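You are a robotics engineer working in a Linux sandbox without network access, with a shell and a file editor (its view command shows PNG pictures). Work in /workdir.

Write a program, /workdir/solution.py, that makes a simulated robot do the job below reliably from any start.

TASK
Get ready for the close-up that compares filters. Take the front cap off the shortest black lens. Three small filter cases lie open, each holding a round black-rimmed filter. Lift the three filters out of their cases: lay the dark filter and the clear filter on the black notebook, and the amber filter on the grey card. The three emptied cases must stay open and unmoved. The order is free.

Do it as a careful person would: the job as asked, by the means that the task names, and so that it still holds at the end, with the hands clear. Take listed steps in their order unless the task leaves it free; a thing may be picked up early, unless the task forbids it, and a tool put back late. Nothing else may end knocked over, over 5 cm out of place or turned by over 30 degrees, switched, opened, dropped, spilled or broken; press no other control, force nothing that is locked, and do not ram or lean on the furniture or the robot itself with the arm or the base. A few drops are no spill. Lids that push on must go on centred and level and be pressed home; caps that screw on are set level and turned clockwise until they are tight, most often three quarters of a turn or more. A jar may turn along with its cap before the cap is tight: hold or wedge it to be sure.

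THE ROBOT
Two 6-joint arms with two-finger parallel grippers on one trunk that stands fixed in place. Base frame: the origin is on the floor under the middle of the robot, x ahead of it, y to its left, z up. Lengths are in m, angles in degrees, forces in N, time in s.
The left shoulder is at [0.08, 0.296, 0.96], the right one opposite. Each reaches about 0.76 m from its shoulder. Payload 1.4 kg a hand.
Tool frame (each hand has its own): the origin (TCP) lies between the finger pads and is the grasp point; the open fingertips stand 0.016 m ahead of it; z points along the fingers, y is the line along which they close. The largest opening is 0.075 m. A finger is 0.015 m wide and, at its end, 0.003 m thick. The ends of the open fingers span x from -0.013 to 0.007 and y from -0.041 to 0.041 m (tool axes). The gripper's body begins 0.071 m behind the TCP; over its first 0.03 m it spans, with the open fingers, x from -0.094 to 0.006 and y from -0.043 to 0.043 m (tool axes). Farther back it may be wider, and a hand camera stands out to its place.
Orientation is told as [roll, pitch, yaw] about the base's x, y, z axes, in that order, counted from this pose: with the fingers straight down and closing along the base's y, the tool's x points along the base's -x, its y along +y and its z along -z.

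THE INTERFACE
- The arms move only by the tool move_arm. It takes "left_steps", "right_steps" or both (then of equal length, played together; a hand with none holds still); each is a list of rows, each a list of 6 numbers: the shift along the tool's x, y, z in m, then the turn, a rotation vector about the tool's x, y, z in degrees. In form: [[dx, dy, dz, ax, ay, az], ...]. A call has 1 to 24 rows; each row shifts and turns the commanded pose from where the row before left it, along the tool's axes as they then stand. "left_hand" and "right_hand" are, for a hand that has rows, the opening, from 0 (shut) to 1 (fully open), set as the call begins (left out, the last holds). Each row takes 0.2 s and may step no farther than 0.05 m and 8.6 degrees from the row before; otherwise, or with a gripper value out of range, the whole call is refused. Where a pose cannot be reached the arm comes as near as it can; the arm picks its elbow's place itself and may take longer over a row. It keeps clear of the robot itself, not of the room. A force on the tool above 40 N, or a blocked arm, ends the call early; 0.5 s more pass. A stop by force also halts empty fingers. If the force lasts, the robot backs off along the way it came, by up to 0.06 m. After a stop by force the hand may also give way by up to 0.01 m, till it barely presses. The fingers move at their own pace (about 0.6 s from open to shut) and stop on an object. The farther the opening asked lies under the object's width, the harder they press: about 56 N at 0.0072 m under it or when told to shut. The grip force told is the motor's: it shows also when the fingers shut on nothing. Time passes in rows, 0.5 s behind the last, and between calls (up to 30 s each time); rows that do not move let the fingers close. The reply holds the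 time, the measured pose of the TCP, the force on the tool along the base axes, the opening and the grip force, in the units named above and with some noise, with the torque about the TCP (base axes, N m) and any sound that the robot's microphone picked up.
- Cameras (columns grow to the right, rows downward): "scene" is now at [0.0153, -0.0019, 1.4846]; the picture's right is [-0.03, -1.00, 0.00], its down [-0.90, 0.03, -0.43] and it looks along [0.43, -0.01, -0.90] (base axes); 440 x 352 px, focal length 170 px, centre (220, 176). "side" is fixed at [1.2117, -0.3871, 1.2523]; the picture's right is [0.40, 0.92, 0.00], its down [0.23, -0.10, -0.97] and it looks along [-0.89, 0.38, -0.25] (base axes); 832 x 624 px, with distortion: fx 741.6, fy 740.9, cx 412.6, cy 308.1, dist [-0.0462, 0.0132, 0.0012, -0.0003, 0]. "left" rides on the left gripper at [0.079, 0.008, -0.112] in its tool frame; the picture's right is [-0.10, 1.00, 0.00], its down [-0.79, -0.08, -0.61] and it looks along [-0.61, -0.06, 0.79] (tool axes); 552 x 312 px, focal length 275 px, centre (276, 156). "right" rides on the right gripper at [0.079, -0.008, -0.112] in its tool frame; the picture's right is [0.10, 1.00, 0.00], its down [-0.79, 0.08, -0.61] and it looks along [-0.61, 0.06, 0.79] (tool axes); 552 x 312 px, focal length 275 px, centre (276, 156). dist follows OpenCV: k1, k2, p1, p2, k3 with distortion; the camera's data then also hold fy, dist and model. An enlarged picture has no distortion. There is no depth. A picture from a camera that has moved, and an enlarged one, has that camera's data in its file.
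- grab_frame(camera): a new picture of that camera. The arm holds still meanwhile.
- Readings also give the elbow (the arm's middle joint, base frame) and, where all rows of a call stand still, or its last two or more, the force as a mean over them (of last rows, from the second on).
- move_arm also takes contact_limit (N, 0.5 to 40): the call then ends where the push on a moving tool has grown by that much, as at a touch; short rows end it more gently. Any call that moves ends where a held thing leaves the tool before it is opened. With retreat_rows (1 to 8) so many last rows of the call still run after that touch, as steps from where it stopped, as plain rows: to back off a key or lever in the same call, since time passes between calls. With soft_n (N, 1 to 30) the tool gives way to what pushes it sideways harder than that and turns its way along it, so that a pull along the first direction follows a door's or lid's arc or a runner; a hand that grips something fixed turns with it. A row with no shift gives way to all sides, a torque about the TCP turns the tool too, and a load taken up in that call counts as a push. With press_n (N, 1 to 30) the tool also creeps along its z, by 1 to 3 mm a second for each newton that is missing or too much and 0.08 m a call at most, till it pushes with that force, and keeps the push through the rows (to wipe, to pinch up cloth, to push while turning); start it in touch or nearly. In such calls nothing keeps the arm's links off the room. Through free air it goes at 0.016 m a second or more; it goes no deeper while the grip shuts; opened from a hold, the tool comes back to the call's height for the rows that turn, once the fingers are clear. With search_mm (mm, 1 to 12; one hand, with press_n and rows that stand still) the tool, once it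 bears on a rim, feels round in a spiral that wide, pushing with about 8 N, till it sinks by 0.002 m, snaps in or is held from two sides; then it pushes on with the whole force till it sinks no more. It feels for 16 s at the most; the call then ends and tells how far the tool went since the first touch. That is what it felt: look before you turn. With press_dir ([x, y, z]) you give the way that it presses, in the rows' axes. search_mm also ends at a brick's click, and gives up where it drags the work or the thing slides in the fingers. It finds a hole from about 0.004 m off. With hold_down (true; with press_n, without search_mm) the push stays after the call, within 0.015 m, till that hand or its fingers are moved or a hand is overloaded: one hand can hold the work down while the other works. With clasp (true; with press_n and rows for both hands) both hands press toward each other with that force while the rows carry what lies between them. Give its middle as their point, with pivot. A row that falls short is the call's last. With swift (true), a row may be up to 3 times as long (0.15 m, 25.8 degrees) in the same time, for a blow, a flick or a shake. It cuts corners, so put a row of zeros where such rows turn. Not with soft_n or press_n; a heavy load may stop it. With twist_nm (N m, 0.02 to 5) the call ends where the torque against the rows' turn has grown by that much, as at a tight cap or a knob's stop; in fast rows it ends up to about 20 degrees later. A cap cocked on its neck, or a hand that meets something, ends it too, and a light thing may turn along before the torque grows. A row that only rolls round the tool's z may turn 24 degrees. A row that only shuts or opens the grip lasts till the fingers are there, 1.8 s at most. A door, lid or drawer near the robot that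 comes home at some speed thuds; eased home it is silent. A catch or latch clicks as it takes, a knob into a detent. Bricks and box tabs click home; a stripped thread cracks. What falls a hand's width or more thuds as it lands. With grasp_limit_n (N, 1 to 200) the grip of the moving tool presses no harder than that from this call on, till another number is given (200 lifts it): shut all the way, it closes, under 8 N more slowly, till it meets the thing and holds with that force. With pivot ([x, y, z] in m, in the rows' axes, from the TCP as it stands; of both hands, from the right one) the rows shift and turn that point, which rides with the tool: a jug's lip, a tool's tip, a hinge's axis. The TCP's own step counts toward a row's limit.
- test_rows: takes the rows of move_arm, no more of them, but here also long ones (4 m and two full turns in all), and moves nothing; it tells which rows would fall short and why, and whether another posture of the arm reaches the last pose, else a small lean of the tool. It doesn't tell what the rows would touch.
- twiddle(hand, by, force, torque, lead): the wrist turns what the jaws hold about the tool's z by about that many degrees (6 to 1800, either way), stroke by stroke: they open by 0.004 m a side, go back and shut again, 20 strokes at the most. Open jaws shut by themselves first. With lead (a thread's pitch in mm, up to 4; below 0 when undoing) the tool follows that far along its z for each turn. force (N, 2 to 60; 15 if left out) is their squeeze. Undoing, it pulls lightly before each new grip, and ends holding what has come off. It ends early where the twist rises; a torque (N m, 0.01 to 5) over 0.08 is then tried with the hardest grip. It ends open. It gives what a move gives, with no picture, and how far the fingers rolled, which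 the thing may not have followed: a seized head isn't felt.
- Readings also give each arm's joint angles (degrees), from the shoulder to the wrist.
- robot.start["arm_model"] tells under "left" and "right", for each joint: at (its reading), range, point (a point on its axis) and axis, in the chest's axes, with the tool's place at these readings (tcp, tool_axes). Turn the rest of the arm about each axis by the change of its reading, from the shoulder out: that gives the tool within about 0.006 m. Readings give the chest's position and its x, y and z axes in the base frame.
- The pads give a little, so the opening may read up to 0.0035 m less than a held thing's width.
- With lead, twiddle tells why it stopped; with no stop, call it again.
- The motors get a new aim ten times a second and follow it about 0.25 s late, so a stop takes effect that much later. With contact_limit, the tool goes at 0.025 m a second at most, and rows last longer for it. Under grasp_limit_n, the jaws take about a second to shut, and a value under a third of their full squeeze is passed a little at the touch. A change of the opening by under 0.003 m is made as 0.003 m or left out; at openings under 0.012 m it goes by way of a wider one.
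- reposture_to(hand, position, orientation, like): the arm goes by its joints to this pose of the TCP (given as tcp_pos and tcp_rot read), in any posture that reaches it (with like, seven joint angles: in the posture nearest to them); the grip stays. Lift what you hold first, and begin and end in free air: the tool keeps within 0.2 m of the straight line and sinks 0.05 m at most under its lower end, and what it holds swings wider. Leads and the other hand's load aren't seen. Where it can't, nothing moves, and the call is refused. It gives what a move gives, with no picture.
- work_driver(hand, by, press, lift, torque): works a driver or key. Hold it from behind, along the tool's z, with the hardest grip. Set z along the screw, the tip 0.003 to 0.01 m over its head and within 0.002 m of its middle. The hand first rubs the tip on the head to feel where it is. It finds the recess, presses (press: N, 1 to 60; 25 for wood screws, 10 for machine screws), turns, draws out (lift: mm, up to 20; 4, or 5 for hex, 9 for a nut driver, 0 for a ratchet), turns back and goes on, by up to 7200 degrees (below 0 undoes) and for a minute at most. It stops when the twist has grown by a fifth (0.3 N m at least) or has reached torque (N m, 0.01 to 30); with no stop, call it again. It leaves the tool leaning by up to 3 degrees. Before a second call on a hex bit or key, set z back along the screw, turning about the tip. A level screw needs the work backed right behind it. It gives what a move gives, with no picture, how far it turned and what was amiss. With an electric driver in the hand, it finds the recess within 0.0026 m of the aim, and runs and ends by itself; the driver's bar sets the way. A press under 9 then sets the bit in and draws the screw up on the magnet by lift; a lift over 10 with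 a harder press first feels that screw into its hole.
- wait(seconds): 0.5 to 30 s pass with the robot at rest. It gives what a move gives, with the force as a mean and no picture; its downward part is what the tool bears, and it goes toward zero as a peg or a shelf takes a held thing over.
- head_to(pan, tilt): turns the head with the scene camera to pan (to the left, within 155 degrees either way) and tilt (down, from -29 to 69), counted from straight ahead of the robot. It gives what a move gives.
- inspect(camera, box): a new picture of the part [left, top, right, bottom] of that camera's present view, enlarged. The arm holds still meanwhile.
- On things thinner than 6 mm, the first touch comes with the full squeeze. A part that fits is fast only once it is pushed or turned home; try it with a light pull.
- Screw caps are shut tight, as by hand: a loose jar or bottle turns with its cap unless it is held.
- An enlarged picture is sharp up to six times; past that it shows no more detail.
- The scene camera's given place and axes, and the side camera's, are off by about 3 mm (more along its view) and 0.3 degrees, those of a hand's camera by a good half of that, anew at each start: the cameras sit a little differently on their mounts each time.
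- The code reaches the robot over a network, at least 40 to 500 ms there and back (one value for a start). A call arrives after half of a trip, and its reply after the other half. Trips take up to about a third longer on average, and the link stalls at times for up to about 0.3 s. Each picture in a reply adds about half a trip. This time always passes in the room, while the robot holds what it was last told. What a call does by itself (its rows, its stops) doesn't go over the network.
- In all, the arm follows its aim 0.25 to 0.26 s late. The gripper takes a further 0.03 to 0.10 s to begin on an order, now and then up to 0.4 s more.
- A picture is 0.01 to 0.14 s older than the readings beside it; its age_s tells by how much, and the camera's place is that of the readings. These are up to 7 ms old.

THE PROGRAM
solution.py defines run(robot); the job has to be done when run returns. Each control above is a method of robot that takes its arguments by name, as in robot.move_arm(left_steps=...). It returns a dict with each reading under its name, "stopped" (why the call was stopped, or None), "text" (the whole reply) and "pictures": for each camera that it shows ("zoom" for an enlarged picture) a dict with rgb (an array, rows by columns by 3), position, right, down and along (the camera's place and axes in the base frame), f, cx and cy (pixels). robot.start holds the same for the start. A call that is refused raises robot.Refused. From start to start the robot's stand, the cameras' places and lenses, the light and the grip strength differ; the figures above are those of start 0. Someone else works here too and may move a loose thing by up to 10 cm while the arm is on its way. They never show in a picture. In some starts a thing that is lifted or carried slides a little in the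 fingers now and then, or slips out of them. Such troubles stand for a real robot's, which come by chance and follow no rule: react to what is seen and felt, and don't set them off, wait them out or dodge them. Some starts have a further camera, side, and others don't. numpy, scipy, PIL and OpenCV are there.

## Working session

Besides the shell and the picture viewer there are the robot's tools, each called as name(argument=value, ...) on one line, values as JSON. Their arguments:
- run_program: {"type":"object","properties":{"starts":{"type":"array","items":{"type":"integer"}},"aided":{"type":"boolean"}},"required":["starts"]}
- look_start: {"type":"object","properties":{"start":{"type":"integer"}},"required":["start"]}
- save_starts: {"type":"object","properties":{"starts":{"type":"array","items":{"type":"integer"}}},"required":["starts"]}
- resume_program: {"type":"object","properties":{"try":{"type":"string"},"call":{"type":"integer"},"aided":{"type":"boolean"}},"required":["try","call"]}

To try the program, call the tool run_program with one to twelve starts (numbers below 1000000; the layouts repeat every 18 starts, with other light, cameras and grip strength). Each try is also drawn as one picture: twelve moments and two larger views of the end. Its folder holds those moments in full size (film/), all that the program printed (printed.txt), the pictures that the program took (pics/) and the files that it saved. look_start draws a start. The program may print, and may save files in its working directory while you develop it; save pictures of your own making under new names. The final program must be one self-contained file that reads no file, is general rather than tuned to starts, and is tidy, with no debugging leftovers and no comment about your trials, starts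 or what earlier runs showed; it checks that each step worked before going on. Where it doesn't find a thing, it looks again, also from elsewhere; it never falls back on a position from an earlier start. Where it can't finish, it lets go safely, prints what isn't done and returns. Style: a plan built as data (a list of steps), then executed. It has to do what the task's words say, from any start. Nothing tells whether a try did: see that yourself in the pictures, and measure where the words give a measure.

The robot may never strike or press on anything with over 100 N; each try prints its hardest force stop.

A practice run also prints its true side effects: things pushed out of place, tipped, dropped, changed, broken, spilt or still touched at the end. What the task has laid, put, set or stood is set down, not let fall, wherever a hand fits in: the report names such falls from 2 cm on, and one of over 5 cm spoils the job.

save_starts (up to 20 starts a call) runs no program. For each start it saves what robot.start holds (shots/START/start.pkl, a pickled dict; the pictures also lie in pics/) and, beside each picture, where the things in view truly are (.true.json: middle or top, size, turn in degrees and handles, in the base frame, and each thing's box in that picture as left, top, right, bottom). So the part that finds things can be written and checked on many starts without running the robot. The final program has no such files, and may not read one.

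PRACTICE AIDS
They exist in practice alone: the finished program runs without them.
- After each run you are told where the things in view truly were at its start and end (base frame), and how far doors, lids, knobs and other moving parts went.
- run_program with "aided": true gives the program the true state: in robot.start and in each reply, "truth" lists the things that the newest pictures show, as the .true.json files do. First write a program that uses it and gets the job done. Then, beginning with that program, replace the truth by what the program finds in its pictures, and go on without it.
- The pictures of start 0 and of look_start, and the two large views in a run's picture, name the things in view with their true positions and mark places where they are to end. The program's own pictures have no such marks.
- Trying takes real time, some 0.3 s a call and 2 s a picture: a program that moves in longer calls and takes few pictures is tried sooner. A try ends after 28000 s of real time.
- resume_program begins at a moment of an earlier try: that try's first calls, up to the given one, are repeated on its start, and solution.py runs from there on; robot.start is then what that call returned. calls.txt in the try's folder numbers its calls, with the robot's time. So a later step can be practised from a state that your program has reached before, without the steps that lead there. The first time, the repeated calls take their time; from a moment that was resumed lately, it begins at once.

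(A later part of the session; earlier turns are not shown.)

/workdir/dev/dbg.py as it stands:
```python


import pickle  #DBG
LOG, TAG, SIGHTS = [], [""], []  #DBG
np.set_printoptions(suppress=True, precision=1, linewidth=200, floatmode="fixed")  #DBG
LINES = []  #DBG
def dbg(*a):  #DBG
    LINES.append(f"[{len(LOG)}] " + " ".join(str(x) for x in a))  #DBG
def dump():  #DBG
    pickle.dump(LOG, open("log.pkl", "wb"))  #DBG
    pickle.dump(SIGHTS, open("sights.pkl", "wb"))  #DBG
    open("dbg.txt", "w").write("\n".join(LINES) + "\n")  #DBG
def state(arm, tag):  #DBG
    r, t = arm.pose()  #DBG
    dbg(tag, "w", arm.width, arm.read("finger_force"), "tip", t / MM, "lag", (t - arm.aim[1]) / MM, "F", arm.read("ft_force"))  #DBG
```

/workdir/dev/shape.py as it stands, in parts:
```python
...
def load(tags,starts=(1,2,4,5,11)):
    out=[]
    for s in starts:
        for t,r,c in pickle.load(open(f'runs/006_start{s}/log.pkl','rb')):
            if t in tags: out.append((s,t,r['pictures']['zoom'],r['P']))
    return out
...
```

```bash
cd /workdir; head -c 29000 dev/p3.py
```

```text
# ---------------------------------------------------------------------------- what is where

class Table:
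    """Everything found on the table, gathered from one or more maps."""

    def __init__(self, last_seen):
        self.last_seen = last_seen
        self.boards, self.cases, self.lens, self.discs = {}, [], None, {}
        self.rims, self.bare = [], None

    def things(self, but=None):
        loose = [disc for name, disc in self.discs.items() if name != but and is_loose(disc)]
        return [*self.boards.values(), *self.cases, *filter(None, [self.lens]), *loose]

    def surface(self, point):
        """The height of the board at that point, or else of the table."""
        return max([board.top for board in self.boards.values() if board.inside(point) > 0], default=TABLE_HEIGHT)

    def highest(self, points, within, but):
        """The top of the highest thing that comes so near to the points."""
        return max([thing.top for thing in self.things(but) if thing.inside(points).max() > -within],
                   default=TABLE_HEIGHT)

    def add(self, chart):
        if len(self.cases) < len(FILTERS):
            self.cases += [case for case in chart.find_cases()
                           if all(apart(case.pos, other.pos) > 0.05 for other in self.cases)]
        for name in BOARDS:
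            board = self.boards.get(name) or chart.find_board(name, [thing.corners for thing in self.things()])
            if board:
                self.boards[name] = board
        self.lens = self.lens or chart.find_lens([thing.corners for thing in self.things()])
        for pixel in chart.find_rims():
            self.add_rim(chart, pixel)
        if self.bare is None:
            self.bare = chart.bare_spots()
        self.name_discs()

    def add_rim(self, chart, pixel):
        if self.lens and depth_in(pixel[None], chart.project(self.lens.corners)) > 10:
            return
        height = self.surface(chart.point(pixel))
        pos = chart.point(pixel, height - TABLE_HEIGHT + DISC_HEIGHT / 2) - UP * DISC_HEIGHT / 2
        disc, ground = Thing(LOOSE_FILTER, pos), chart.colour(pixel, 36, 40)
        for case in self.cases:
            if apart(case.pos, chart.point(pixel, CASED_FILTER.top)) < 10 * MM:
                disc, ground = Thing(CASED_FILTER, case.pos, case.rot), CASE_FLOOR
        if all(apart(disc.pos, other.pos) > 25 * MM for other, _ in self.rims):
            self.rims.append((disc, disc_kinds(chart.colour(pixel, 3, 20), ground)))

    def name_discs(self):
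        """Tell which rim is which disc, by colour and by where each disc was last seen."""
        def cost(name, rim):
            if rim is None:
                return 2.5 if name in self.last_seen or name != CAP else 0.0
            disc, kinds = rim
            strayed = apart(disc.pos, self.last_seen[name]) if name in self.last_seen else 0.1
            return 1.5 * (name not in kinds) + min(strayed, 0.4) / 0.3

        names = FILTERS + (CAP,)
        best = min(itertools.permutations(self.rims[:5] + [None] * len(names), len(names)),
                   key=lambda rims: sum(map(cost, names, rims)))
        self.discs = {name: rim[0] for name, rim in zip(names, best) if rim}
        if CAP in self.discs:
            self.discs[CAP] = Thing(LOOSE_CAP, self.discs[CAP].pos)
        elif self.lens:
            self.discs[CAP] = self.lens

    def missing(self):
        lacking = [name for name in (*BOARDS, *FILTERS) if name not in {**self.boards, **self.discs}]
        lacking += ["a case"] * (len(self.cases) < len(FILTERS)) + ["the lens"] * (self.lens is None)
        return lacking + [CAP] * (CAP in self.last_seen and self.discs.get(CAP) is self.lens)

    def room(self, point, name, onto):
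        """The gap that a disc laid at the point has to other things and to the edge of its board."""
        board = self.boards.get(onto)
        gaps = [thing.inside(point)[0] * (1 if thing is board else -1) for thing in self.things(but=name)]
        return min(gaps, default=0.0) - DISC_RADIUS


def is_loose(disc):
    return disc.shape in (LOOSE_FILTER, LOOSE_CAP)


def charts(rig):
    """Maps of the table from one viewpoint after another: the head first, then the hands."""
    for pan, tilt in ((0, 52), (10, 60)):
        rig.call("head_to", pan=pan, tilt=tilt)
        whole = rig.picture("scene")
        tiles = [block((330, 740), (y - 190, y + 190), (0,)) + UP * TABLE_HEIGHT for y in (-370, 0, 370)]
        chart = TableMap([rig.zoom("scene", whole.box_round(tile)) for tile in tiles], TABLE_HEIGHT)
        yield chart
    for arm in rig.arms:
        arm.move((hand_rot(0, 16 * DEG), np.array([0.30, arm.sign * 0.22, TRAVEL_HEIGHT + 0.04])))
        view, fingers = rig.picture(arm.side), arm.own_solids()
        arm.park()
        yield TableMap([chart.align(view)], TABLE_HEIGHT, [view.project(solid) for solid in fingers])


def survey(rig, last_seen):
    """Look until everything is found or no viewpoint is left."""
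    table = Table(last_seen)
    for chart in charts(rig):
        table.add(chart)
        dbg("SURVEY", {k: (d.pos / MM, is_loose(d)) for k, d in table.discs.items()}, {k: (d.pos / MM, round(d.yaw / DEG)) for k, d in table.boards.items()}, [c.pos[:2] / MM for c in table.cases], [k for _, k in table.rims], table.missing())  #DBG
        if not table.missing():
            break
    last_seen.update({name: disc.pos for name, disc in table.discs.items() if disc is not table.lens})
    return table


# ---------------------------------------------------------------------------- choosing how to hold

# Places of TIP ahead of, to the left of and above the foot of a thing.
LOOK_FROM = np.array([-35, 0, 45]) * MM
CAP_LOOK_FROM = np.array([-55, 0, 90]) * MM
BARREL_LOOK_FROM = np.array([-80, 0, 58]) * MM
BARREL_NEAR = np.array([-46, 0, 35]) * MM
BARREL_GRIP = np.array([-19, 0, 35]) * MM
# Two hands fit at the lens only if they lean this far apart; lower down the hand camera forbids it.
CAP_LEAN, BARREL_LEAN, GREATEST_LEAN = 55 * DEG, 58 * DEG, 46 * DEG


@dataclass
class Hold:
    """Which arm takes a thing, with what lean and heading of the fingers.

    tilt and offset tell how the room shows in the arm's readings there.
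    """
    arm: Arm
    lean: float
    heading: float
    tilt: np.ndarray = None
    offset: np.ndarray = None

    @property
    def lay_lean(self):
        return min(self.lean, GREATEST_LEAN)

    def stance(self, thing, place):
        """The hand's pose with TIP at a place by the thing."""
        frame = tilt_of(thing.rot) @ turn(UP * self.heading)
        return frame @ hand_rot(0, self.lean), thing.pos + frame @ place

    def off_stance(self, thing, place):
        """How far the hand is off that pose: ahead, to the left, above, and in roll."""
        frame = tilt_of(thing.rot) @ turn(UP * self.heading)
        (rot, tip), (now_rot, now_tip) = self.stance(thing, place), self.arm.pose()
        return np.r_[(now_tip - tip) @ frame, turn_vector(now_rot @ rot.T) @ frame[:, 0]]


def lens_gap(table, rot, tip):
    """How near the hand comes to the lens at that pose."""
    if table.lens is None:
        return np.inf
    points = HAND_POINTS @ rot.T + tip - table.lens.pos
    return np.maximum(np.hypot(points[:, 0], points[:, 1]) - LENS_RADIUS, points[:, 2] - CAPPED_LENS.top).min()


def best_heading(table, arm, lean, thing):
    """The cost and heading of the best way to bring the fingers down round a disc."""
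    tip = thing.pos + UP * thing.shape.ledge
    outward = np.arctan2(*(tip - arm.chain.points[0])[1::-1])
    options = []
    for heading in outward + np.arange(-60, 61, 10) * DEG:
        rot, across = hand_rot(heading, lean), turn(UP * heading)[:, 1]
        gap = lens_gap(table, rot, tip)
        cost = abs(heading - outward) / (60 * DEG) + (np.inf if gap < 5 * MM else max(15 * MM - gap, 0) / (8 * MM))
        if thing.shape is CASED_FILTER:
            skew = abs((heading - thing.yaw + 45 * DEG) % (90 * DEG) - 45 * DEG)
            cost += max(22 * DEG - skew, 0) / (15 * DEG)
        elif cost < np.inf:
            fingers = tip + np.outer([1, -1], across) * (thing.shape.opening / 2 + 2 * MM)
            cost += 2 * sum(other.inside(fingers).max() > -5 * MM for other in table.things()
                            if other.top > tip[2] + 3 * MM and apart(other.pos, tip) > 5 * MM)
        options.append((cost, heading))
    for cost, heading in sorted(options)[:7]:
        rot = hand_rot(heading, lean)
        if cost < np.inf and all(arm.chain.slack(rot, point) > 6 * DEG
                                 for point in (np.r_[tip[:2], TRAVEL_HEIGHT], tip)):
            return cost, heading
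    return np.inf, outward


def rank_spots(table, arm, lean, spots):
    """The spots at which that arm can lay a disc, each with its cost, the handiest first."""
    costs = [best_heading(table, arm, lean, Thing(LOOSE_FILTER, spot))[0] + apart(spot, spots[0]) / (35 * MM)
             for spot in spots]
    return [(costs[k], spots[k]) for k in np.argsort(costs) if costs[k] < np.inf]


def choose_hold(rig, table, disc, spots):
    """The handiest way to take the disc that also lets it be laid at one of the spots."""
    best = np.inf, None
    arms = sorted(rig.arms, key=lambda arm: -arm.sign * disc.pos[1])
    for arm, lean in itertools.product(arms, np.arange(24, 45, 4) * DEG):
        cost, heading = best_heading(table, arm, lean, disc)
        cost += lean / (8 * DEG)
        if cost < best[0]:
            cost += min([there for there, _ in rank_spots(table, arm, lean, spots)], default=np.inf)
            best = min(best, (cost, Hold(arm, lean, heading, arm.tilt, arm.offset)), key=lambda pair: pair[0])
    if best[1] is None:
        raise Trouble("no arm reaches both the disc and its place")
    return best[1]


def choose_pair(rig, lens):
    """Holds for the cap and for the barrel, as nearly face to face as the arms reach."""
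    def most_inward(arm, lean, places):
        for heading in -arm.sign * np.arange(90, 0, -3) * DEG:
            hold = Hold(arm, lean, heading, LEVEL, np.zeros(3))
            poses = [hold.stance(lens, place + further * MM * turn(UP * heading)[0])
                     for place in places for further in (0, 12)]
            if all(arm.chain.slack(*pose) > 6 * DEG for pose in poses):
                break
        return hold

    high = UP * (TRAVEL_HEIGHT - TABLE_HEIGHT)
    pairs = [(most_inward(one, CAP_LEAN, [high, CAP_LOOK_FROM]),
              most_inward(other, BARREL_LEAN, [BARREL_GRIP, BARREL_LOOK_FROM, BARREL_LOOK_FROM * (1 - UP) + high]))
             for one, other in itertools.permutations(rig.arms)]
    cap, barrel = max(pairs, key=lambda pair: abs(pair[0].heading - pair[1].heading)
                      + 10 * DEG * (pair[0].arm.sign * lens.pos[1] > 0))
    dbg("PAIR", [[round(h.heading / DEG) for h in pair] for pair in pairs])  #DBG
    if abs(cap.heading - barrel.heading) < 140 * DEG:
        raise Trouble("the two hands cannot meet at the lens")
    return cap, barrel


def spread_out(points, count):
    """The first so many points that keep a distance from each other."""
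    chosen = []
    for point in points:
        if all(apart(point, other) > 25 * MM for other in chosen):
            chosen.append(point)
        if len(chosen) == count:
            break
    return chosen


def table_spots(table, name, near):
    """Bare places for a disc, the nearest first."""
    points = sorted(table.bare, key=lambda point: apart(point, near))
    return spread_out((point for point in points if table.room(point, name, "table") > 20 * MM), 20)


def board_spots(table, step):
    """Free places on the step's board, the wished one first."""
    board = table.boards[step.onto]
    grid = sorted(itertools.product(np.arange(-72, 73, 6) * MM, np.arange(-36, 37, 6) * MM),
                  key=lambda xy: apart(xy, (step.along, 0)))
    points = (board.pos + board.rot @ [x, y, board.shape.top] for x, y in grid)
    return spread_out((point for point in points if table.room(point, step.disc, step.onto) > 16 * MM), 6)


# ---------------------------------------------------------------------------- taking and laying

def sight(arm, guess, reach, tilt_spread):
    """Where the hand camera sees a thing that is within reach of the guess, in the arm's readings."""
    shape = guess.shape
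    view = arm.look_at(np.vstack([guess.corners + (reach + 3 * MM) * side for side in (*LEVEL[:2], *-LEVEL[:2])]))
    outline = Outline(view, view.edge_image(guess.pos, is_loose(guess)), shape.solids, arm.own_solids(), shape.usable)
    spread = [10 * MM] * 3 + [tilt_spread] * 2 + [6 * DEG if shape is CASED_FILTER else 1e-5]
    rot, pos, support = outline.fit(guess.rot, outline.slide(guess.rot, guess.pos, reach), spread)
    dbg("  sight", pos / MM, turn_vector(rot) / DEG, round(support, 2))  #DBG
    SIGHTS.append((len(LOG), view.eye, outline.points(rot, pos)[0] @ rot.T + pos, None, is_loose(guess), pos, rot, support))  #DBG
    if support < (0.55 if shape is CASED_FILTER else 0.35):
        raise Trouble("the hand camera does not find it where it was")
    return Thing(shape, pos, rot)


def approach(hold, thing, place, opening):
    """Bring the hand over everything else to a place by the thing, and find the thing from there."""
    arm, guess = hold.arm, Thing(thing.shape, thing.pos + hold.offset, hold.tilt @ thing.rot)
    rot, tip = hold.stance(guess, place)
    arm.grip(opening)
    arm.move((rot, np.r_[tip[:2], max(tip[2], TRAVEL_HEIGHT)]), (rot, tip))
    return sight(arm, guess, 25 * MM, 1.7 * DEG if is_loose(thing) else 3.5 * DEG)


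def settle(hold, seen, place, tolerance):
    """Steer by the hand camera until the hand stands at a place by the thing."""
    for tries in range(7):
        hold.arm.sink_to(*hold.stance(seen, place + UP * (8 * MM if tries == 0 else 0)))
        seen = sight(hold.arm, seen, 6 * MM, 1.5 * DEG)
        off = hold.off_stance(seen, place)
        dbg(" hover", off / [MM, MM, MM, DEG])  #DBG
        if (abs(off) < np.array(tolerance) * (1 + tries / 8)).all():
            return seen
    raise Trouble("the hand does not settle by it")


def take(hold, disc):
    """Grip the disc by its rim. Returns the height of TIP over the disc's underside."""
    arm, shape = hold.arm, disc.shape
    ahead = np.interp(hold.lean / DEG, [25, 55], [-1.5, 1.0]) * MM
    hover, rest = np.array([ahead - 1.5 * MM, 0, shape.top + 8 * MM]), np.array([ahead, 0, shape.ledge + 1.5 * MM])
    tolerance = [2 * MM, 0.4 * (shape.opening / 2 - DISC_RADIUS) + 0.4 * MM, 4 * MM, 0.7 * DEG]
    seen = approach(hold, disc, CAP_LOOK_FROM if shape is CAPPED_LENS else LOOK_FROM + UP * shape.top, shape.opening)
    for narrowest in np.array([57.5, 57, 55.5]) * MM:
        seen = settle(hold, seen, hover, tolerance)
        arm.touch_down(hold.stance(seen, rest)[1], seen.rot[:, 2])
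        dbg(" rest", hold.off_stance(seen, rest) / [MM, MM, MM, DEG])  #DBG
        sight(arm, seen, 3 * MM, 0.7 * DEG)  #DBG
        if -4 * MM < hold.off_stance(seen, rest)[2] < 2.6 * MM:
            arm.grip(0)
            state(arm, " shut")  #DBG
            if arm.holds_disc() and arm.width > narrowest:
                break
            arm.grip(shape.opening + 4 * MM)
        arm.shift(UP * 25 * MM)
        arm.grip(shape.opening)
        seen = sight(arm, seen, 10 * MM, 1.5 * DEG)
    else:
        raise Trouble("the fingers do not close on its rim")
    hold.offset = seen.pos - disc.pos
    if not is_loose(disc):
        hold.tilt = tilt_of(seen.rot)
    if shape is CASED_FILTER:
        arm.tilt, arm.offset = hold.tilt, hold.offset
    return (arm.tip - seen.pos) @ seen.rot[:, 2] - (shape.top - DISC_HEIGHT)


def grip_barrel(hold, lens):
    """Grip the lens from the side. It is nearly as wide as the jaws, so they stop short of its middle."""
    arm = hold.arm
    seen = approach(hold, Thing(BARREL, lens.pos), BARREL_LOOK_FROM, FULL_OPENING)
    seen = settle(hold, seen, BARREL_NEAR, [5 * MM, 2.5 * MM, 5 * MM, 1.5 * DEG])
    for short in np.array([17, 8, 0, 0, 0, 0]) * MM:
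        arm.shift(hold.stance(seen, BARREL_GRIP - [short, 0, 0])[1] - arm.tip, pace=5 * MM)
        seen = sight(arm, seen, 4 * MM, 0.7 * DEG)
        off = hold.off_stance(seen, BARREL_GRIP)
        dbg(" in", off / [MM, MM, MM, DEG])  #DBG
        if (abs(off[:3]) < np.array([2.5, 2, 5]) * MM).all():
            break
    arm.relax()
    arm.grip(0, BARREL_FORCE)
    state(arm, " barrel")  #DBG
    if arm.width < 64 * MM or arm.read("finger_force") < 3:
        raise Trouble("the fingers do not close on the barrel")


def pull_off(cap, barrel, lens):
    """The cap clings harder than the lens weighs: hold the lens down and pull ever more firmly."""
    lifter, holder = cap.arm, barrel.arm
    try:
        grip_barrel(barrel, lens)
        (cap_rot, cap_tip), (barrel_rot, barrel_tip) = lifter.pose(), holder.pose()
        for force in np.arange(2, 14, 1.5):
            holder.push(barrel_rot, barrel_tip, -UP * (force + 1))
            lifter.push(cap_rot, cap_tip + UP * min(force * 2 * MM, 12 * MM), UP * force)
            state(lifter, f" pull {force} {(lifter.tip - cap_tip) / MM} {(holder.tip - barrel_tip) / MM}")  #DBG
            if (lifter.tip - cap_tip - np.maximum(holder.tip - barrel_tip, 0))[2] > 12 * MM:
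                return
        lifter.move((cap_rot, cap_tip))
        raise Trouble("it does not come off")
    finally:
        if "side" in lifter.rig.robot.start["pictures"]: lifter.rig.zoom("side", lifter.rig.picture("side").box_round(lens.pos + block((-100, 100), (-130, 130), (0, 200))))  #DBG
        holder.relax()
        holder.grip(FULL_OPENING)
        holder.shift(turn(UP * barrel.heading) @ [-60 * MM, 0, 15 * MM], pace=20 * MM)
        holder.park()


def carry(table, hold, name, grip_height, spot):
    """Bring the held disc to just over the spot, no higher than the things on the way demand."""
    arm = hold.arm
    _, heading = best_heading(table, arm, hold.lay_lean, Thing(LOOSE_FILTER, spot))
    way = np.linspace(arm.tip - hold.offset, spot, 30)
    height = table.highest(way, DISC_RADIUS + 12 * MM, name) + 10 * MM + grip_height + hold.offset[2]
    for _ in range(3):
        if arm.tip[2] < height - 2 * MM:
            arm.shift(UP * (height - arm.tip[2] + 4 * MM), pace=8 * MM)
            state(arm, " up")  #DBG
    if not arm.holds_disc():
        raise Trouble("it slipped out of the fingers")
    arm.rig.picture(arm.side)  #DBG
    arm.move((hold.tilt @ hand_rot(heading, hold.lay_lean), np.r_[(spot + hold.offset)[:2], arm.aim[1][2]]),
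             pace=18 * MM)
    state(arm, " over")  #DBG
    if not arm.holds_disc():
        raise Trouble("it slipped out of the fingers")


def ground_is_right(table, hold, spot, onto):
    """Whether the hand camera sees the board, or else bare wood, all round the spot."""
    arm = hold.arm
    view = arm.rig.picture(arm.side)
    if onto in table.boards:
        board = table.boards[onto]
        half = board.shape.solids[0].max(0) - [15 * MM, 15 * MM, 0]
        grid = np.array(list(itertools.product(np.linspace(-1, 1, 25), np.linspace(-1, 1, 25), [1]))) * half
        points = grid @ board.rot.T + board.pos
        points = points[np.linalg.norm(points - spot, axis=1) < 0.09]
    else:
        points = spot + np.vstack([lathe((radius, 0)) for radius in (10, 20, 30, 38)])
    pixels = view.project(spot + hold.offset + (points - spot) @ hold.tilt.T)
    visible = view.margin(pixels) > 2
    for solid in arm.own_solids() + [lathe((37, -10), (37, 8)) @ hold.tilt.T + arm.tip]:
        visible &= depth_in(pixels, view.project(solid)) < -4
    wood = is_wood(sample(cv2.GaussianBlur(against_wood(view.rgb), (0, 0), 1.0), pixels))[visible]
    wrong = wood if onto in table.boards else ~wood
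    dbg(" ground", wrong.sum(), "of", len(wrong))  #DBG
    return wrong.sum() <= 0.08 * len(wrong)


def release(arm, floor):
    """Set what is held down by touch, let go and lift the fingers clear of it."""
    arm.touch_down(np.r_[arm.tip[:2], floor], UP)
    arm.grip(arm.width + 10 * MM)
    arm.shift(UP * 25 * MM)


def fetch(rig, table, step):
    """Take the step's disc and lay it in its place, or on the bare table if that place has gone."""
    disc = table.discs[step.disc]
    spare = table_spots(table, step.disc, disc.pos)
    wished = board_spots(table, step) if step.onto in BOARDS else spare
    hold, barrel = choose_pair(rig, disc) if disc is table.lens else (choose_hold(rig, table, disc, wished), None)
    arm, grip_height = hold.arm, 0.0
    places = [(spot, step.onto) for _, spot in rank_spots(table, arm, hold.lay_lean, wished)[:1]]
    if not places:
        raise Trouble("there is no place for it within reach")
    places += [(spot, "table") for _, spot in rank_spots(table, arm, hold.lay_lean, spare)
               if apart(spot, places[0][0]) > 50 * MM][:3]
    dbg("FETCH", step.disc, arm.side, round(hold.lean / DEG), round(hold.heading / DEG), places[0][0] / MM)  #DBG
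    try:
        grip_height = take(hold, disc)
        if barrel:
            pull_off(hold, barrel, disc)
        table.last_seen[step.disc] = disc.pos
        for spot, onto in places:
            carry(table, hold, step.disc, grip_height, spot)
            if ground_is_right(table, hold, spot, onto):
                break
    finally:
        here = arm.tip - hold.offset
        if step.disc in table.last_seen and apart(here, disc.pos) > 20 * MM and grip_height:
            table.last_seen[step.disc] = here
        if arm.holds_disc():
            release(arm, table.highest(here, DISC_RADIUS, step.disc) + hold.offset[2] + grip_height)


# ---------------------------------------------------------------------------- the plan

@dataclass
class Step:
    """Lay a disc on a board, so far along it from its middle, or on the bare table."""
    disc: str
    onto: str
    along: float = 0.0


PLAN = [Step(CAP, "table"),
        Step(AMBER, "grey card"),
        Step(CLEAR, "notebook", 44 * MM),
        Step(DARK, "notebook", -44 * MM)]
TRIES = 4


def is_in_view(table, step):
    return step.disc in table.discs and (step.onto == "table" or step.onto in table.boards)


def is_done(table, step):
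    if not is_in_view(table, step):
        return False
    disc = table.discs[step.disc]
    return is_loose(disc) and table.room(disc.pos, step.disc, step.onto) > -1 * MM


def work(rig):
    last_seen = {}
    for arm in rig.arms:
        arm.park()
    table = survey(rig, last_seen)
    for step in PLAN * 2:
        for _ in range(TRIES):
            if is_done(table, step) or not is_in_view(table, step):
                break
            try:
                fetch(rig, table, step)
            except Trouble as trouble:
                print(f"{step.disc}: {trouble}")
                dbg("TROUBLE", trouble)  #DBG
            for arm in rig.arms:
                arm.park()
            table = survey(rig, last_seen)
    for step in PLAN:
        if not is_done(table, step):
            print(f"Not done: the {step.disc} is not seen lying on the {step.onto}.")


def run(robot):
    rig = Rig(robot)
    try:
        work(rig)
    except Trouble as trouble:
        print(f"Not done: {trouble}")
    finally:  #DBG
        dump()  #DBG
```

```bash
cd /workdir; cat dev/show.sh dev/grips.py; python dev/grips.py runs/014_start{0,2,4,5,6,7} runs/013_start{1,3}
```

```text
#!/bin/sh
grep -v "fingers \[\|  case \|  board \|  lens \|  rim " /workdir/runs/$1/dbg.txt | sed 's/array(//g; s/ 900.0//g; s/ filter//g' | cut -c1-${2:-150}
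import sys,re
for d in sys.argv[1:]:
    cur=''
    for l in open(f'/workdir/runs/{d}/dbg.txt'):
        l=l.strip(); k=l.split(']')[0][1:]; b=l.split(']',1)[1].strip()
        if b.startswith('FETCH'): print(cur); cur=f'{d[4:]} [{k}] '+re.sub(r' \[.*','',b[6:]).replace(' filter','')
        elif b.startswith('rest'): cur+=' |'+re.sub(r'\s+',' ',b[4:]); last=None
        elif re.match(r'(shut|up|over|down|pull)',b):
            m=re.search(r'w (\S+) (\S+)',b); w=float(m[1])*1e3
            if b.startswith('down') and float(m[2])<3: continue
            if last is None or abs(w-last)>.2 or b.startswith('over'): cur+=f' {b.split()[0]}:{w:.1f}'
            last=w
        elif b.startswith('TROUBLE'): cur+=' !! '+b[8:].replace('stopped','')[:70]
    print(cur)Traceback (most recent call last):
  File "/workdir/dev/grips.py", line 4, in <module>
    for l in open(f'/workdir/runs/{d}/dbg.txt'):
             ~~~~^^^^^^^^^^^^^^^^^^^^^^^^^^^^^^
FileNotFoundError: [Errno 2] No such file or directory: '/workdir/runs/runs/014_start0/dbg.txt'
```

```bash
cd /workdir; ls runs/014_start0 runs/014_start0/film; cat runs/014_start0/printed.txt; cat dev/mont2.py; cat dev/ed.py
```

```text
runs/014_start0:
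calls.txt
dbg.txt
film
film.png
log.pkl
pics
printed.txt
sights.pkl
solution.py

runs/014_start0/film:
00_0s.png
01_13s.png
02_36s.png
03_58s.png
04_74s.png
05_92s.png
06_116s.png
07_139s.png
08_161s.png
09_192s.png
10_234s.png
11_253s.png
amber filter: the right arm stopped: stopped in row 11 (right hand): the held thing left the tool; the commanded pose is now the measured one
import cv2,numpy as np,sys,glob
d=sys.argv[1]; ims=[]; W=int(sys.argv[2]); n_col=1100//W
for n in sys.argv[3:]:
    f=glob.glob(f'{d}/pics/{int(n):03d}_*.png')[0]; a=cv2.imread(f); a=cv2.resize(a,(W,int(a.shape[0]*W/a.shape[1])),interpolation=cv2.INTER_AREA)
    b=(255*(a/255.)**0.65).astype(np.uint8); cv2.putText(b,n,(3,14),0,.5,(0,0,255),1); ims.append(b)
rows=[]
for i in range(0,len(ims),n_col):
    p=ims[i:i+n_col]
    while len(p)<n_col: p.append(p[0]*0)
    h=max(x.shape[0] for x in p); rows.append(np.hstack([np.pad(x,((0,h-x.shape[0]),(0,0),(0,0))) for x in p]))
cv2.imwrite('/tmp/m.png',np.vstack(rows))
def sub(p, old, new):
    p='/workdir/dev/'+p+'.py'
    s=open(p).read(); assert s.count(old)==1,(p,old,s.count(old)); open(p,'w').write(s.replace(old,new))
```

```bash
cd /workdir; python dev/grips.py 014_start{0,2,4,5,6,7} 013_start{1,3}
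```

```text
start0 [9] front cap right 55 87 | [ 0.1 0.2 -0.7 0.3] shut:59.2 over:58.9
start0 [77] amber right 24 30 | [-2.3 -1.3 1.2 -0.2] shut:58.9 !! the right arm :  in row 11 (right hand): the held thing left the tool;
start0 [105] clear left 28 -24 | [-1.1 0.1 1.9 -0.2] shut:58.0 over:58.0
start0 [142] dark left 24 28 | [-3.3 -1.0 0.9 -0.1] shut:59.2 over:59.2

start2 [9] front cap right 55 84 | [-0.8 -0.6 1.1 0.0] shut:58.9 over:58.9
start2 [83] amber right 28 30 | [-2.2 -0.7 0.9 -0.0] shut:59.2 over:59.2
start2 [122] clear left 36 -24 | [ 0.3 -0.3 3.6 -0.2] | [-1.6 -0.4 3.3 0.2] | [ 0.6 -0.3 3.2 -0.3] !! the fingers do not close on its rim
start2 [182] clear left 36 -24 | [ 1.6 -0.6 0.3 -0.2] shut:56.4 | [-4.7 -1.4 1.6 0.1] shut:56.4 | [-0.9 -1.2 2.6 0.3] !! the fingers do not close on its rim
start2 [246] clear left 36 -25 | [-1.9 -0.9 0.6 -0.2] shut:58.0 up:56.1 over:56.1
start2 [285] dark left 28 27 | [ 0.9 -0.9 1.4 -0.2] shut:58.9 !! the left arm :  in row 10 (left hand): the held thing left the tool; t
start2 [325] dark left 24 2 | [-0.5 -4.0 0.4 0.3] shut:58.9 over:58.9

start4 [9] front cap right 55 81 | [-0.0 0.6 -0.9 -0.4] shut:60.1 pull:58.9 over:58.9
start4 [81] amber right 24 24 | [-2.6 0.2 0.2 0.8] shut:56.2 | [-0.4 0.7 0.8 0.4] shut:58.9 over:58.9 down:58.5 down:58.9
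start4 [141] clear left 32 -21 | [-2.9 -0.1 1.9 -0.3] shut:56.2 | [-0.9 -1.8 1.2 -0.2] shut:58.1 !! it slipped out of the fingers

start5 [9] front cap right 55 81 | [-1.8 0.3 -0.7 -0.2] shut:59.1 !! the right arm :  in row 16 (right hand): the held thing left the tool;
start5 [67] amber right 28 29 | [ 0.8 1.9 1.5 -0.0] shut:59.0 over:58.8 !! the right arm :  in row 1 (right hand): the held thing left the tool; 
start5 [101] clear left 36 -24 | [-0.6 -1.9 1.1 0.0] shut:58.6 !! the left arm :  in row 2 (left hand): the held thing left the tool; th
start5 [125] clear left 36 -25 !! the hand camera does not find it where it was
start5 [137] clear left 36 -25 !! the hand camera does not find it where it was
start5 [149] clear left 36 -25 !! the hand camera does not find it where it was
start5 [159] dark left 28 27 | [-2.6 -2.0 1.2 -0.1] shut:0.0 | [-2.4 -0.3 0.4 0.0] shut:58.6 !! the left arm :  in row 18 (left hand): the held thing left the tool; t
start5 [201] dark left 32 -43 !! the hand camera does not find it where it was
start5 [211] dark left 32 -43 !! the hand camera does not find it where it was

start6 [9] front cap right 55 87 | [-1.7 0.8 -1.1 -0.3] shut:59.1 over:59.1
start6 [85] amber right 24 29 | [-1.7 -0.3 1.1 -0.1] shut:59.1 over:59.1
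start6 [127] clear left 28 -25 | [-1.6 1.0 1.7 0.1] shut:58.6 over:58.6

start7 [9] front cap right 55 81 | [-2.1 1.2 -1.1 -0.1] shut:60.1 pull:59.1 over:59.1
start7 [85] amber right 24 33 | [ 0.8 1.6 1.7 -0.4] shut:58.7 over:58.7
start7 [126] clear left 32 -23 | [-0.6 0.8 0.9 0.1] !! the hand camera does not find it where it was
start7 [149] clear left 32 -23 | [-1.8 -1.9 -0.7 -0.3] shut:56.4 | [ 0.5 -1.6 1.3 -0.6] shut:58.7 over:58.7
start7 [210] dark left 24 20 | [-1.0 -1.4 1.2 -0.1] shut:58.7 over:58.7 !! the left arm :  in row 1 (left hand): the held thing left the tool; th

start1 [9] front cap right 55 81 | [ 1.4 0.7 -0.8 -0.2] shut:58.9 over:58.9
start1 [80] amber right 24 34 | [ 1.8 -0.5 0.9 -0.3] shut:58.6 over:58.6
start1 [121] clear left 28 -22 | [ 4.1 0.4 1.7 -0.1] shut:56.3 over:56.3
start1 [159] dark left 24 21 | [ 0.8 -0.1 2.1 0.2] shut:58.9 over:58.9

start3 [9] front cap right 55 87 | [ 0.6 -1.8 0.3 -0.2] shut:59.3 over:59.3
start3 [78] amber right 24 31 | [-0.5 -1.5 1.8 -0.0] shut:58.8 over:58.8
start3 [116] clear left 24 -24 | [ 0.7 2.6 2.5 -0.5] shut:58.8 over:58.8
start3 [158] dark left 24 29 | [ 4.3 -0.6 1.1 -0.3] shut:58.7 over:58.7
```

```bash
cd /workdir; cat > dev/slips.py <<'E'
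import sys,pickle,numpy as np
np.set_printoptions(suppress=True,precision=1,linewidth=200)
for d in sys.argv[1:]:
    L=pickle.load(open(f'runs/{d}/log.pkl','rb'))
    for i,(c,a,r,t) in enumerate(L):
        if r.get('stopped') and 'left the tool' in str(r['stopped']):
            side='left' if 'left_steps' in a else 'right'
            print('==',d,i,side,r['stopped'][:50])
            for j in range(max(i-4,0),min(i+2,len(L))):
                c2,a2,r2,_=L[j]
                rows=a2.get(side+'_steps')
                print('  ',j,c2,len(rows) if rows else '', 't',r2.get('time_s'),'w',r2.get(side+'_gripper_width'),'f',r2.get(side+'_finger_force'),'pos',np.array(r2.get(side+'_tcp_pos',[0,0,0]))*1e3,np.array(r2.get(side+'_tcp_rot',[0,0,0])), r2.get('sound',''))
            print('   ',[l for l in r['text'].split('\n') if 'ound' in l or 'hear' in l])
E
python dev/slips.py 014_start{0,2,4,5,7}
```

```text
== 014_start0 97 right stopped in row 11 (right hand): the held thing lef
   93 move_arm 1 t 136.4 w 0.0589 f 16.2 pos [ 510.3 -221.2  924.4] [  1.6 -25.   29.6] 
   94 move_arm 5 t 138.1 w 0.0589 f 16.6 pos [ 508.6 -221.4  939. ] [  1.9 -24.3  29.6] 
   95 move_arm 2 t 139.2 w 0.0589 f 16.5 pos [ 509.1 -220.7  947.2] [  1.9 -24.4  29.6] 
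   96 grab_frame  t None w None f None pos [0. 0. 0.] [0 0 0] 
   97 move_arm 11 t 143.6 w 0.0348 f 0.1 pos [ 492.4 -335.9  948.4] [  2.3 -23.   -5.7] 
   98 move_arm 5 t 145.3 w 0.0058 f 0.2 pos [ 492.2 -336.  1018.1] [  2.2 -23.4  -5.7] 
    []
== 014_start2 304 left stopped in row 10 (left hand): the held thing left
   300 inspect  t None w None f None pos [0. 0. 0.] [0 0 0] 
   301 move_arm 1 t 382.9 w 0.0589 f 17.0 pos [563.2 359.5 924.8] [ -1.1 -29.5  27.8] 
   302 move_arm 5 t 384.5 w 0.0589 f 16.5 pos [561.4 360.1 943.4] [ -0.9 -29.1  27.8] 
   303 grab_frame  t None w None f None pos [0. 0. 0.] [0 0 0] 
   304 move_arm 24 t 388.4 w 0.0295 f 0.1 pos [545.4 281.1 941.3] [ -0.2 -28.8  11.9] 
   305 move_arm 5 t 390.2 w 0.0 f 9.4 pos [ 546.3  282.7 1017.6] [ -0.3 -29.1  11.9] 
    []
== 014_start4 176 left stopped in row 1 (left hand): the held thing left 
   172 inspect  t None w None f None pos [0. 0. 0.] [0 0 0] 
   173 move_arm 1 t 246.0 w 0.0581 f 16.3 pos [507.8 211.1 924.8] [ -5.4 -33.2 -18.9] 
   174 move_arm 5 t 247.7 w 0.0581 f 16.6 pos [505.9 211.4 938.8] [ -5.6 -32.1 -18.8] 
   175 move_arm 2 t 248.8 w 0.0581 f 0.1 pos [506.5 211.1 948.2] [ -5.6 -32.1 -18.8] 
   176 move_arm 4 t 250.9 w 0.0285 f 0.1 pos [507.  210.7 953.3] [ -5.6 -32.1 -18.9] 
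    []
== 014_start5 59 right stopped in row 16 (right hand): the held thing lef
   55 move_arm  t 80.3 w 0.0591 f 15.7 pos [ 534.5 -125.6 1001.9] [ -4.8 -57.4  86. ] 
   56 move_arm  t 86.5 w 0.0591 f 16.3 pos [ 533.1 -126.2 1004.4] [ -4.1 -57.5  85.3] 
   57 move_arm  t 89.1 w 0.0591 f 16.0 pos [ 532.8 -124.5 1005.4] [ -4.5 -57.4  85.9] 
   58 grab_frame  t None w None f None pos [0. 0. 0.] [0 0 0] 
   59 move_arm 19 t 94.2 w 0.0321 f 0.1 pos [ 481.3  -52.6 1012.7] [  1.1 -47.3  -3.2] 
   60 move_arm 1 t 95.0 w 0.0201 f 0.1 pos [ 481.4  -52.7 1012.6] [  1.1 -47.3  -3.2] 
    []
== 014_start5 93 right stopped in row 1 (right hand): the held thing left
   89 move_arm 1 t 135.1 w 0.0588 f 16.3 pos [ 539.8 -337.6  935.4] [  1.6 -26.   -5.6] 
   90 move_arm 1 t 135.9 w 0.0588 f 16.1 pos [ 538.4 -338.4  931.6] [  1.6 -25.8  -5.7] 
   91 move_arm 1 t 136.7 w 0.0588 f 15.9 pos [ 539.1 -338.7  931.4] [  1.6 -25.9  -5.8] 
   92 move_arm 1 t 137.5 w 0.0588 f 15.7 pos [ 538.5 -338.9  929.1] [  1.6 -25.8  -5.7] 
   93 move_arm 1 t 139.3 w 0.0449 f 0.1 pos [ 536.3 -337.   924.9] [  1.5 -25.3  -5.6] 
   94 move_arm 6 t 141.6 w 0.0108 f 0.1 pos [ 536.5 -338.2 1015.7] [  1.5 -25.6  -5.7] 
    []
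== 014_start5 117 left stopped in row 2 (left hand): the held thing left 
   113 move_arm 1 t 169.5 w 0.066 f 0.2 pos [557.3 260.3 916.3] [ -4.5 -33.1 -21.9] 
   114 inspect  t None w None f None pos [0. 0. 0.] [0 0 0] 
   115 move_arm 1 t 171.3 w 0.0586 f 15.8 pos [557.1 260.1 916.2] [ -4.3 -33.5 -22.1] 
   116 move_arm 5 t 173.0 w 0.0588 f 17.5 pos [552.7 258.1 932.1] [ -4.9 -32.3 -22. ] 
   117 move_arm 2 t 174.7 w 0.0407 f 0.0 pos [552.2 258.7 940.7] [ -4.9 -32.2 -21.9] 
   118 move_arm 5 t 176.4 w 0.0166 f 0.1 pos [ 550.5  259.5 1018. ] [ -4.7 -32.7 -21.9] 
    []
== 014_start5 193 left stopped in row 18 (left hand): the held thing left
   189 inspect  t None w None f None pos [0. 0. 0.] [0 0 0] 
   190 move_arm 1 t 287.9 w 0.0586 f 15.8 pos [586.5 371.3 918.8] [ -0.4 -24.1  26.9] 
   191 move_arm 5 t 289.5 w 0.0586 f 16.0 pos [585.6 371.6 942.3] [ -0.3 -23.9  26.9] 
   192 grab_frame  t None w None f None pos [0. 0. 0.] [0 0 0] 
   193 move_arm 24 t 294.9 w 0.0286 f 0.1 pos [538.9 156.  938.6] [ -3.  -25.3 -13.9] 
   194 move_arm 5 t 296.6 w 0.0 f 17.5 pos [ 540.3  155.6 1021.2] [ -3.  -26.1 -13.9] 
    []
== 014_start7 235 left stopped in row 1 (left hand): the held thing left 
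   231 move_arm 1 t 366.7 w 0.0587 f 18.4 pos [452.7  57.5 949.5] [ -0.9 -25.2 -33.1] 
   232 move_arm 1 t 367.7 w 0.0587 f 18.9 pos [452.   57.3 946.4] [ -1.3 -25.  -33. ] 
   233 move_arm 1 t 368.8 w 0.0587 f 18.7 pos [452.1  56.8 944.9] [ -1.2 -25.  -33.1] 
   234 move_arm 1 t 369.8 w 0.0587 f 18.5 pos [450.6  57.1 940.2] [ -1.3 -24.7 -33.1] 
   235 move_arm 1 t 371.1 w 0.0317 f 0.0 pos [451.3  57.9 939.3] [ -1.4 -24.6 -33. ] 
   236 move_arm 5 t 372.9 w 0.0 f 0.2 pos [ 450.5   58.1 1017. ] [ -1.3 -25.1 -33.1] 
    []
```

```bash
cd /workdir; cat dev/x2.py; cat dev/build.sh; sed -n 186,196p runs/014_start5/calls.txt | cut -c1-200; dev/show.sh 014_start5 | sed -n '/FETCH dark/,$p' | head -60
```

```text
def run(robot):
    rig = Rig(robot); L, R = rig.arms
    P = np.array([.48,-.12,.9])
    try:
        L.move((hand_rot(-80*DEG, 52*DEG), P+[0,.10,.12]))
        R.move((hand_rot(80*DEG, 55*DEG), P+[0,-.08,.12]))
        v = rig.picture("side")
        rig.zoom("side", [380, 120, 700, 400])
        rig.zoom("side", [60, 120, 400, 400])
        rig.call("head_to", pan=-10, tilt=55)
        rig.picture("scene")
        rig.zoom("scene", [120, 80, 320, 240])
        rig.picture("left"); rig.picture("right")
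    finally:
        dump()
#!/bin/sh
cd /workdir
cat dev/p1.py dev/dbg.py dev/p2.py dev/p3.py > solution.py
python3 -c "import ast;ast.parse(open('solution.py').read())"
186 283.4 s move_arm
187 284.2 s move_arm
188 285.0 s move_arm
189 285.8 s move_arm
190 285.9 s inspect
191 287.9 s move_arm
192 289.5 s move_arm
193 289.6 s grab_frame
194 294.9 s move_arm
195 296.6 s move_arm
196 301.4 s move_arm
[159] FETCH dark left 28 27 [506.3  96.9 913.0]
[162]   sight [560.3 356.6 891.9] [-1.5  4.3  2.2] 0.88
[164]   sight [561.6 358.9 893.7] [-1.5  4.1  2.4] 0.82
[164]  hover [-2.3 -4.5 14.2 -0.1]
[166]   sight [562.6 360.0 893.5] [-1.4  3.9  2.5] 0.85
[166]  hover [-1.7 -1.1 -1.9  0.1]
[167]    down 4.5 w 0.066 0.0 tip [559.3 357.6 906.4] lag [ 0.0 -2.7  2.1] F [3.5, -0.7, 2.5]
[168]    down 2.9 w 0.066 0.1 tip [559.9 357.4 904.7] lag [ 0.9 -2.8  3.4] F [2.6, -0.6, 1.4]
[169]    down 1.3 w 0.066 0.0 tip [560.7 357.6 903.1] lag [ 2.1 -2.5  4.8] F [4.5, -0.6, 3.2]
[170]    down 1.1 w 0.066 0.2 tip [560.7 357.2 902.9] lag [ 4.9 -2.3  7.4] F [-9.1, -1.2, -1.2]
[171]    down 0.9 w 0.066 0.1 tip [560.4 357.5 902.7] lag [ 6.3 -1.7 10.1] F [-6.4, -0.8, -0.9]
[172]  rest [-2.6 -2.0  1.2 -0.1]
[173]   sight [564.2 359.1 893.3] [-1.5  3.9  2.3] 0.93
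[174]  shut w 0.0 40.4 tip [560.7 357.1 904.3] lag [ 0.3 -0.4  1.6] F [0.4, -0.3, -0.2]
[178]   sight [587.2 373.6 891.0] [-1.4  3.3 -6.5] 0.66
[180]   sight [590.7 374.5 892.6] [-2.2  3.1 -8.5] 0.88
[180]  hover [-5.6 -1.0  9.1  0.6]
[182]   sight [590.6 374.3 893.2] [-2.3  3.0 -8.6] 0.84
[182]  hover [ 3.6 -0.2  1.6  0.1]
[184]   sight [590.4 374.4 893.3] [-2.2  3.0 -8.6] 0.89
[184]  hover [ 0.2 -0.3 -3.4  0.1]
[185]    down 2.9 w 0.0673 0.0 tip [588.4 373.6 904.4] lag [ 0.5 -1.8 -2.0] F [13.2, 1.5, 2.7]
[186]    down 0.8 w 0.0673 0.1 tip [588.0 372.8 902.3] lag [ 0.3 -2.5 -1.2] F [10.7, 1.4, 2.5]
[187]    down 0.3 w 0.0673 0.0 tip [587.5 373.3 901.8] lag [ 1.4 -1.6  1.2] F [5.0, 0.3, 1.8]
[188]    down 0.1 w 0.0673 0.1 tip [587.5 373.3 901.6] lag [ 2.8 -1.3  4.0] F [4.4, -0.5, 1.0]
[189]  rest [-2.4 -0.3  0.4  0.0]
[190]   sight [590.8 374.5 893.2] [-2.3  3.0 -8.6] 0.84
[191]  shut w 0.0586 15.8 tip [588.5 372.2 902.9] lag [ 1.0 -1.1  1.3] F [-0.8, -0.3, -0.3]
[192]  up w 0.0586 16.0 tip [587.5 372.5 926.4] lag [ 0.1 -0.8  1.0] F [1.0, 0.0, 0.0]
[194] TROUBLE the left arm stopped: stopped in row 18 (left hand): the held thing left the tool; the commanded pose is now the measured one
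[201] SURVEY {'dark': ([560.7, 188.8,]), True), 'clear': ([564.8, 259.4,]), False), 'amber': ([ 539.1, -338.8,  902.0]), True), 'front cap': ([497.1, 
[201] FETCH dark left 32 -43 [506.3  96.9 913.0]
[204]   sight [587.9 224.5 872.9] [-1.5  3.4  0.0] 0.35
[204] TROUBLE the hand camera does not find it where it was
[211] SURVEY {'dark': ([560.7, 188.8,]), True), 'clear': ([564.8, 259.4,]), False), 'amber': ([ 539.1, -338.8,  902.0]), True), 'front cap': ([497.1, 
[211] FETCH dark left 32 -43 [506.3  96.9 913.0]
[214]   sight [585.3 225.6 872.1] [-1.4  3.3  0.0] 0.37
[216]   sight [578.5 229.4 885.5] [-1.2  4.3  0.0] 0.29
[216] TROUBLE the hand camera does not find it where it was
```

```bash
cd /workdir; cat > solution.py <<'E'
def run(robot):
    print(list(robot.start.keys()))
    for k in range(10):
        r = robot.wait(seconds=1.5)
        print(k, r["time_s"], r["left_gripper_width"], r["left_finger_force"], r["stopped"])
        if k % 3 == 0: robot.inspect(camera="left", box=[130, 100, 430, 300])
        if r["left_gripper_width"] < 0.05: return
    for k in range(16):
        s = 1 if k % 2 else -1
        r = robot.move_arm(left_steps=[[0, s * d, 0, 0, 0, 0] for d in (0.004, 0.011, 0.016, 0.016, 0.011, 0.004)])
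        print(k, r["time_s"], r["left_gripper_width"], r["left_finger_force"], r["stopped"])
        robot.inspect(camera="left", box=[130, 100, 430, 300])
        if r["left_gripper_width"] < 0.05: return
E
```

```text
(no output)
```

resume_program(try="014_start5", call=192)

```text
start 5: the program ran to its end; ended at 319 s after 20 calls; force stops 0; side effects: 58mm neutral density filter was let fall 4 cm into its place; picture: runs/015_start5/film.png
truly, at the start (base frame, m): standard prime lens middle [0.53, -0.12, 0.936], turned -90.0 degrees; 58mm neutral density filter middle [0.561, 0.36, 0.907], turned 115.0 degrees; notebook middle [0.54, 0.1, 0.906], turned -90.0 degrees; 58mm UV filter middle [0.56, 0.26, 0.907], turned 55.0 degrees; 58mm warming filter middle [0.56, -0.22, 0.907], turned 115.0 degrees; plastic grey card middle [0.54, -0.34, 0.901], turned -90.0 degrees; 58mm UV filter case middle [0.56, 0.26, 0.904], turned 90.0 degrees; 58mm neutral density filter case middle [0.56, 0.36, 0.904], turned 90.0 degrees; 58mm warming filter case middle [0.56, -0.22, 0.904], turned 90.0 degrees; standard prime rear cap middle [0.53, -0.12, 0.907], turned -90.0 degrees; standard lens focus ring middle [0.53, -0.12, 0.949], turned to 0.0 degrees (shut 0.0, open 110.0); standard prime front cap middle [0.53, -0.12, 0.965], turned -90.0 degrees; 58mm UV filter case lid middle [0.639, 0.26, 0.905], turned to 175.0 degrees (shut 0.0, open 175.0); 58mm neutral density filter case lid middle [0.639, 0.36, 0.905], turned to 175.0 degrees (shut 0.0, open 175.0); 58mm warming filter case lid middle [0.639, -0.22, 0.905], turned to 175.0 degrees (shut 0.0, open 175.0)
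truly, at the end (base frame, m): standard prime lens middle [0.529, -0.119, 0.936], turned -91.0 degrees; 58mm neutral density filter middle [0.606, 0.34, 0.911], turned 85.0 degrees; notebook middle [0.54, 0.1, 0.906], turned -90.0 degrees; 58mm UV filter middle [0.559, 0.254, 0.909], turned 40.0 degrees; 58mm warming filter middle [0.534, -0.335, 0.905], turned 65.0 degrees; plastic grey card middle [0.54, -0.34, 0.901], turned -90.0 degrees; 58mm neutral density filter case middle [0.581, 0.386, 0.904], turned 77.0 degrees; 58mm neutral density filter case lid middle [0.658, 0.368, 0.905], turned to 175.0 degrees (shut 0.0, open 175.0); 58mm UV filter case lid middle [0.637, 0.257, 0.905], turned to 175.0 degrees (shut 0.0, open 175.0); 58mm UV filter case middle [0.558, 0.258, 0.904], turned 90.0 degrees; 58mm polarizing filter case lid middle [0.907, 0.088, 0.926], turned to -0.0 degrees (shut 0.0, open 175.0); 58mm polarizer ring middle [0.907, 0.087, 0.923], turned to 0.0 degrees (shut 0.0, open 360.0); 58mm polarizing filter middle [0.907, 0.087, 0.919], turned -28.0 degrees; 58mm polarizing filter case middle [0.907, 0.088, 0.917], turned -53.0 degrees; 82mm UV filter case lid middle [0.944, 0.086, 0.912], turned to -0.0 degrees (shut 0.0, open 175.0); 82mm UV filter middle [0.944, 0.085, 0.906], turned -93.0 degrees
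truly, parts that move: standard lens focus ring turns from 0 (shut) to 110 (open) degrees: 0 at the start, 0 to 1.8 on the way, 1.8 at the end; 58mm UV filter case lid turns from 0 (shut) to 175 (open) degrees: 175 at the start, 175 to 175 on the way, 175 at the end; 58mm neutral density filter case lid turns from 0 (shut) to 175 (open) degrees: 175 at the start, 175 to 175 on the way, 175 at the end; 58mm warming filter case lid turns from 0 (shut) to 175 (open) degrees: 175 at the start, 175 to 175 on the way, 175 at the end; 77mm polarizing filter case lid turns from 0 (shut) to 175 (open) degrees: -0 at the start, -0 to -0 on the way, -0 at the end; 77mm polarizer ring turns from 0 (shut) to 360 (open) degrees: -0 at the start, -0 to -0 on the way, -0 at the end; wide lens focus ring turns from 0 (shut) to 110 (open) degrees: 0 at the start, 0 to 0 on the way, 0 at the end; 58mm polarizing filter case lid turns from 0 (shut) to 175 (open) degrees: -0 at the start, -0 to -0 on the way, -0 at the end
['stopped', 'text', 'time_s', 'left_tcp_pos', 'left_tcp_rot', 'left_ft_force', 'left_ft_torque', 'left_gripper_width', 'left_finger_force', 'left_joint angles', 'left_elbow', 'right_tcp_pos', 'right_tcp_rot', 'right_ft_force', 'right_ft_torque', 'right_gripper_width', 'right_finger_force', 'right_joint angles', 'right_elbow', "left joints allow a turn about the tool's z of", 'chest position', 'chest axes', 'head pan, tilt', 'pictures', 'arm_model']
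0 291.6 0.0586 15.7 None
1 293.9 0.0586 16.2 None
2 295.9 0.0586 16.2 None
3 298.0 0.0586 15.7 None
4 300.3 0.0586 15.7 None
5 302.4 0.0586 16.1 None
6 304.5 0.0586 16.3 None
7 306.7 0.0586 15.9 None
8 308.8 0.0586 16.4 None
9 310.9 0.0586 16.2 None
0 313.0 0.0586 16.2 None
1 314.9 0.0586 15.9 None
2 318.3 0.0286 0.0 stopped in row 6 (left hand): the held thing left the tool; the commanded pose is now the measured one
```

```bash
cd /workdir; ls runs/015_start5/pics | tail -12; python dev/mont2.py runs/015_start5 550 $(ls runs/015_start5/pics | tail -7 | cut -c1-3 | sed -n '1p;4p;5p;6p')
```

```text
232_zoom.json
232_zoom.png
237_zoom.json
237_zoom.png
241_zoom.json
241_zoom.png
243_zoom.json
243_zoom.png
245_zoom.json
245_zoom.png
248_zoom.json
248_zoom.png
```

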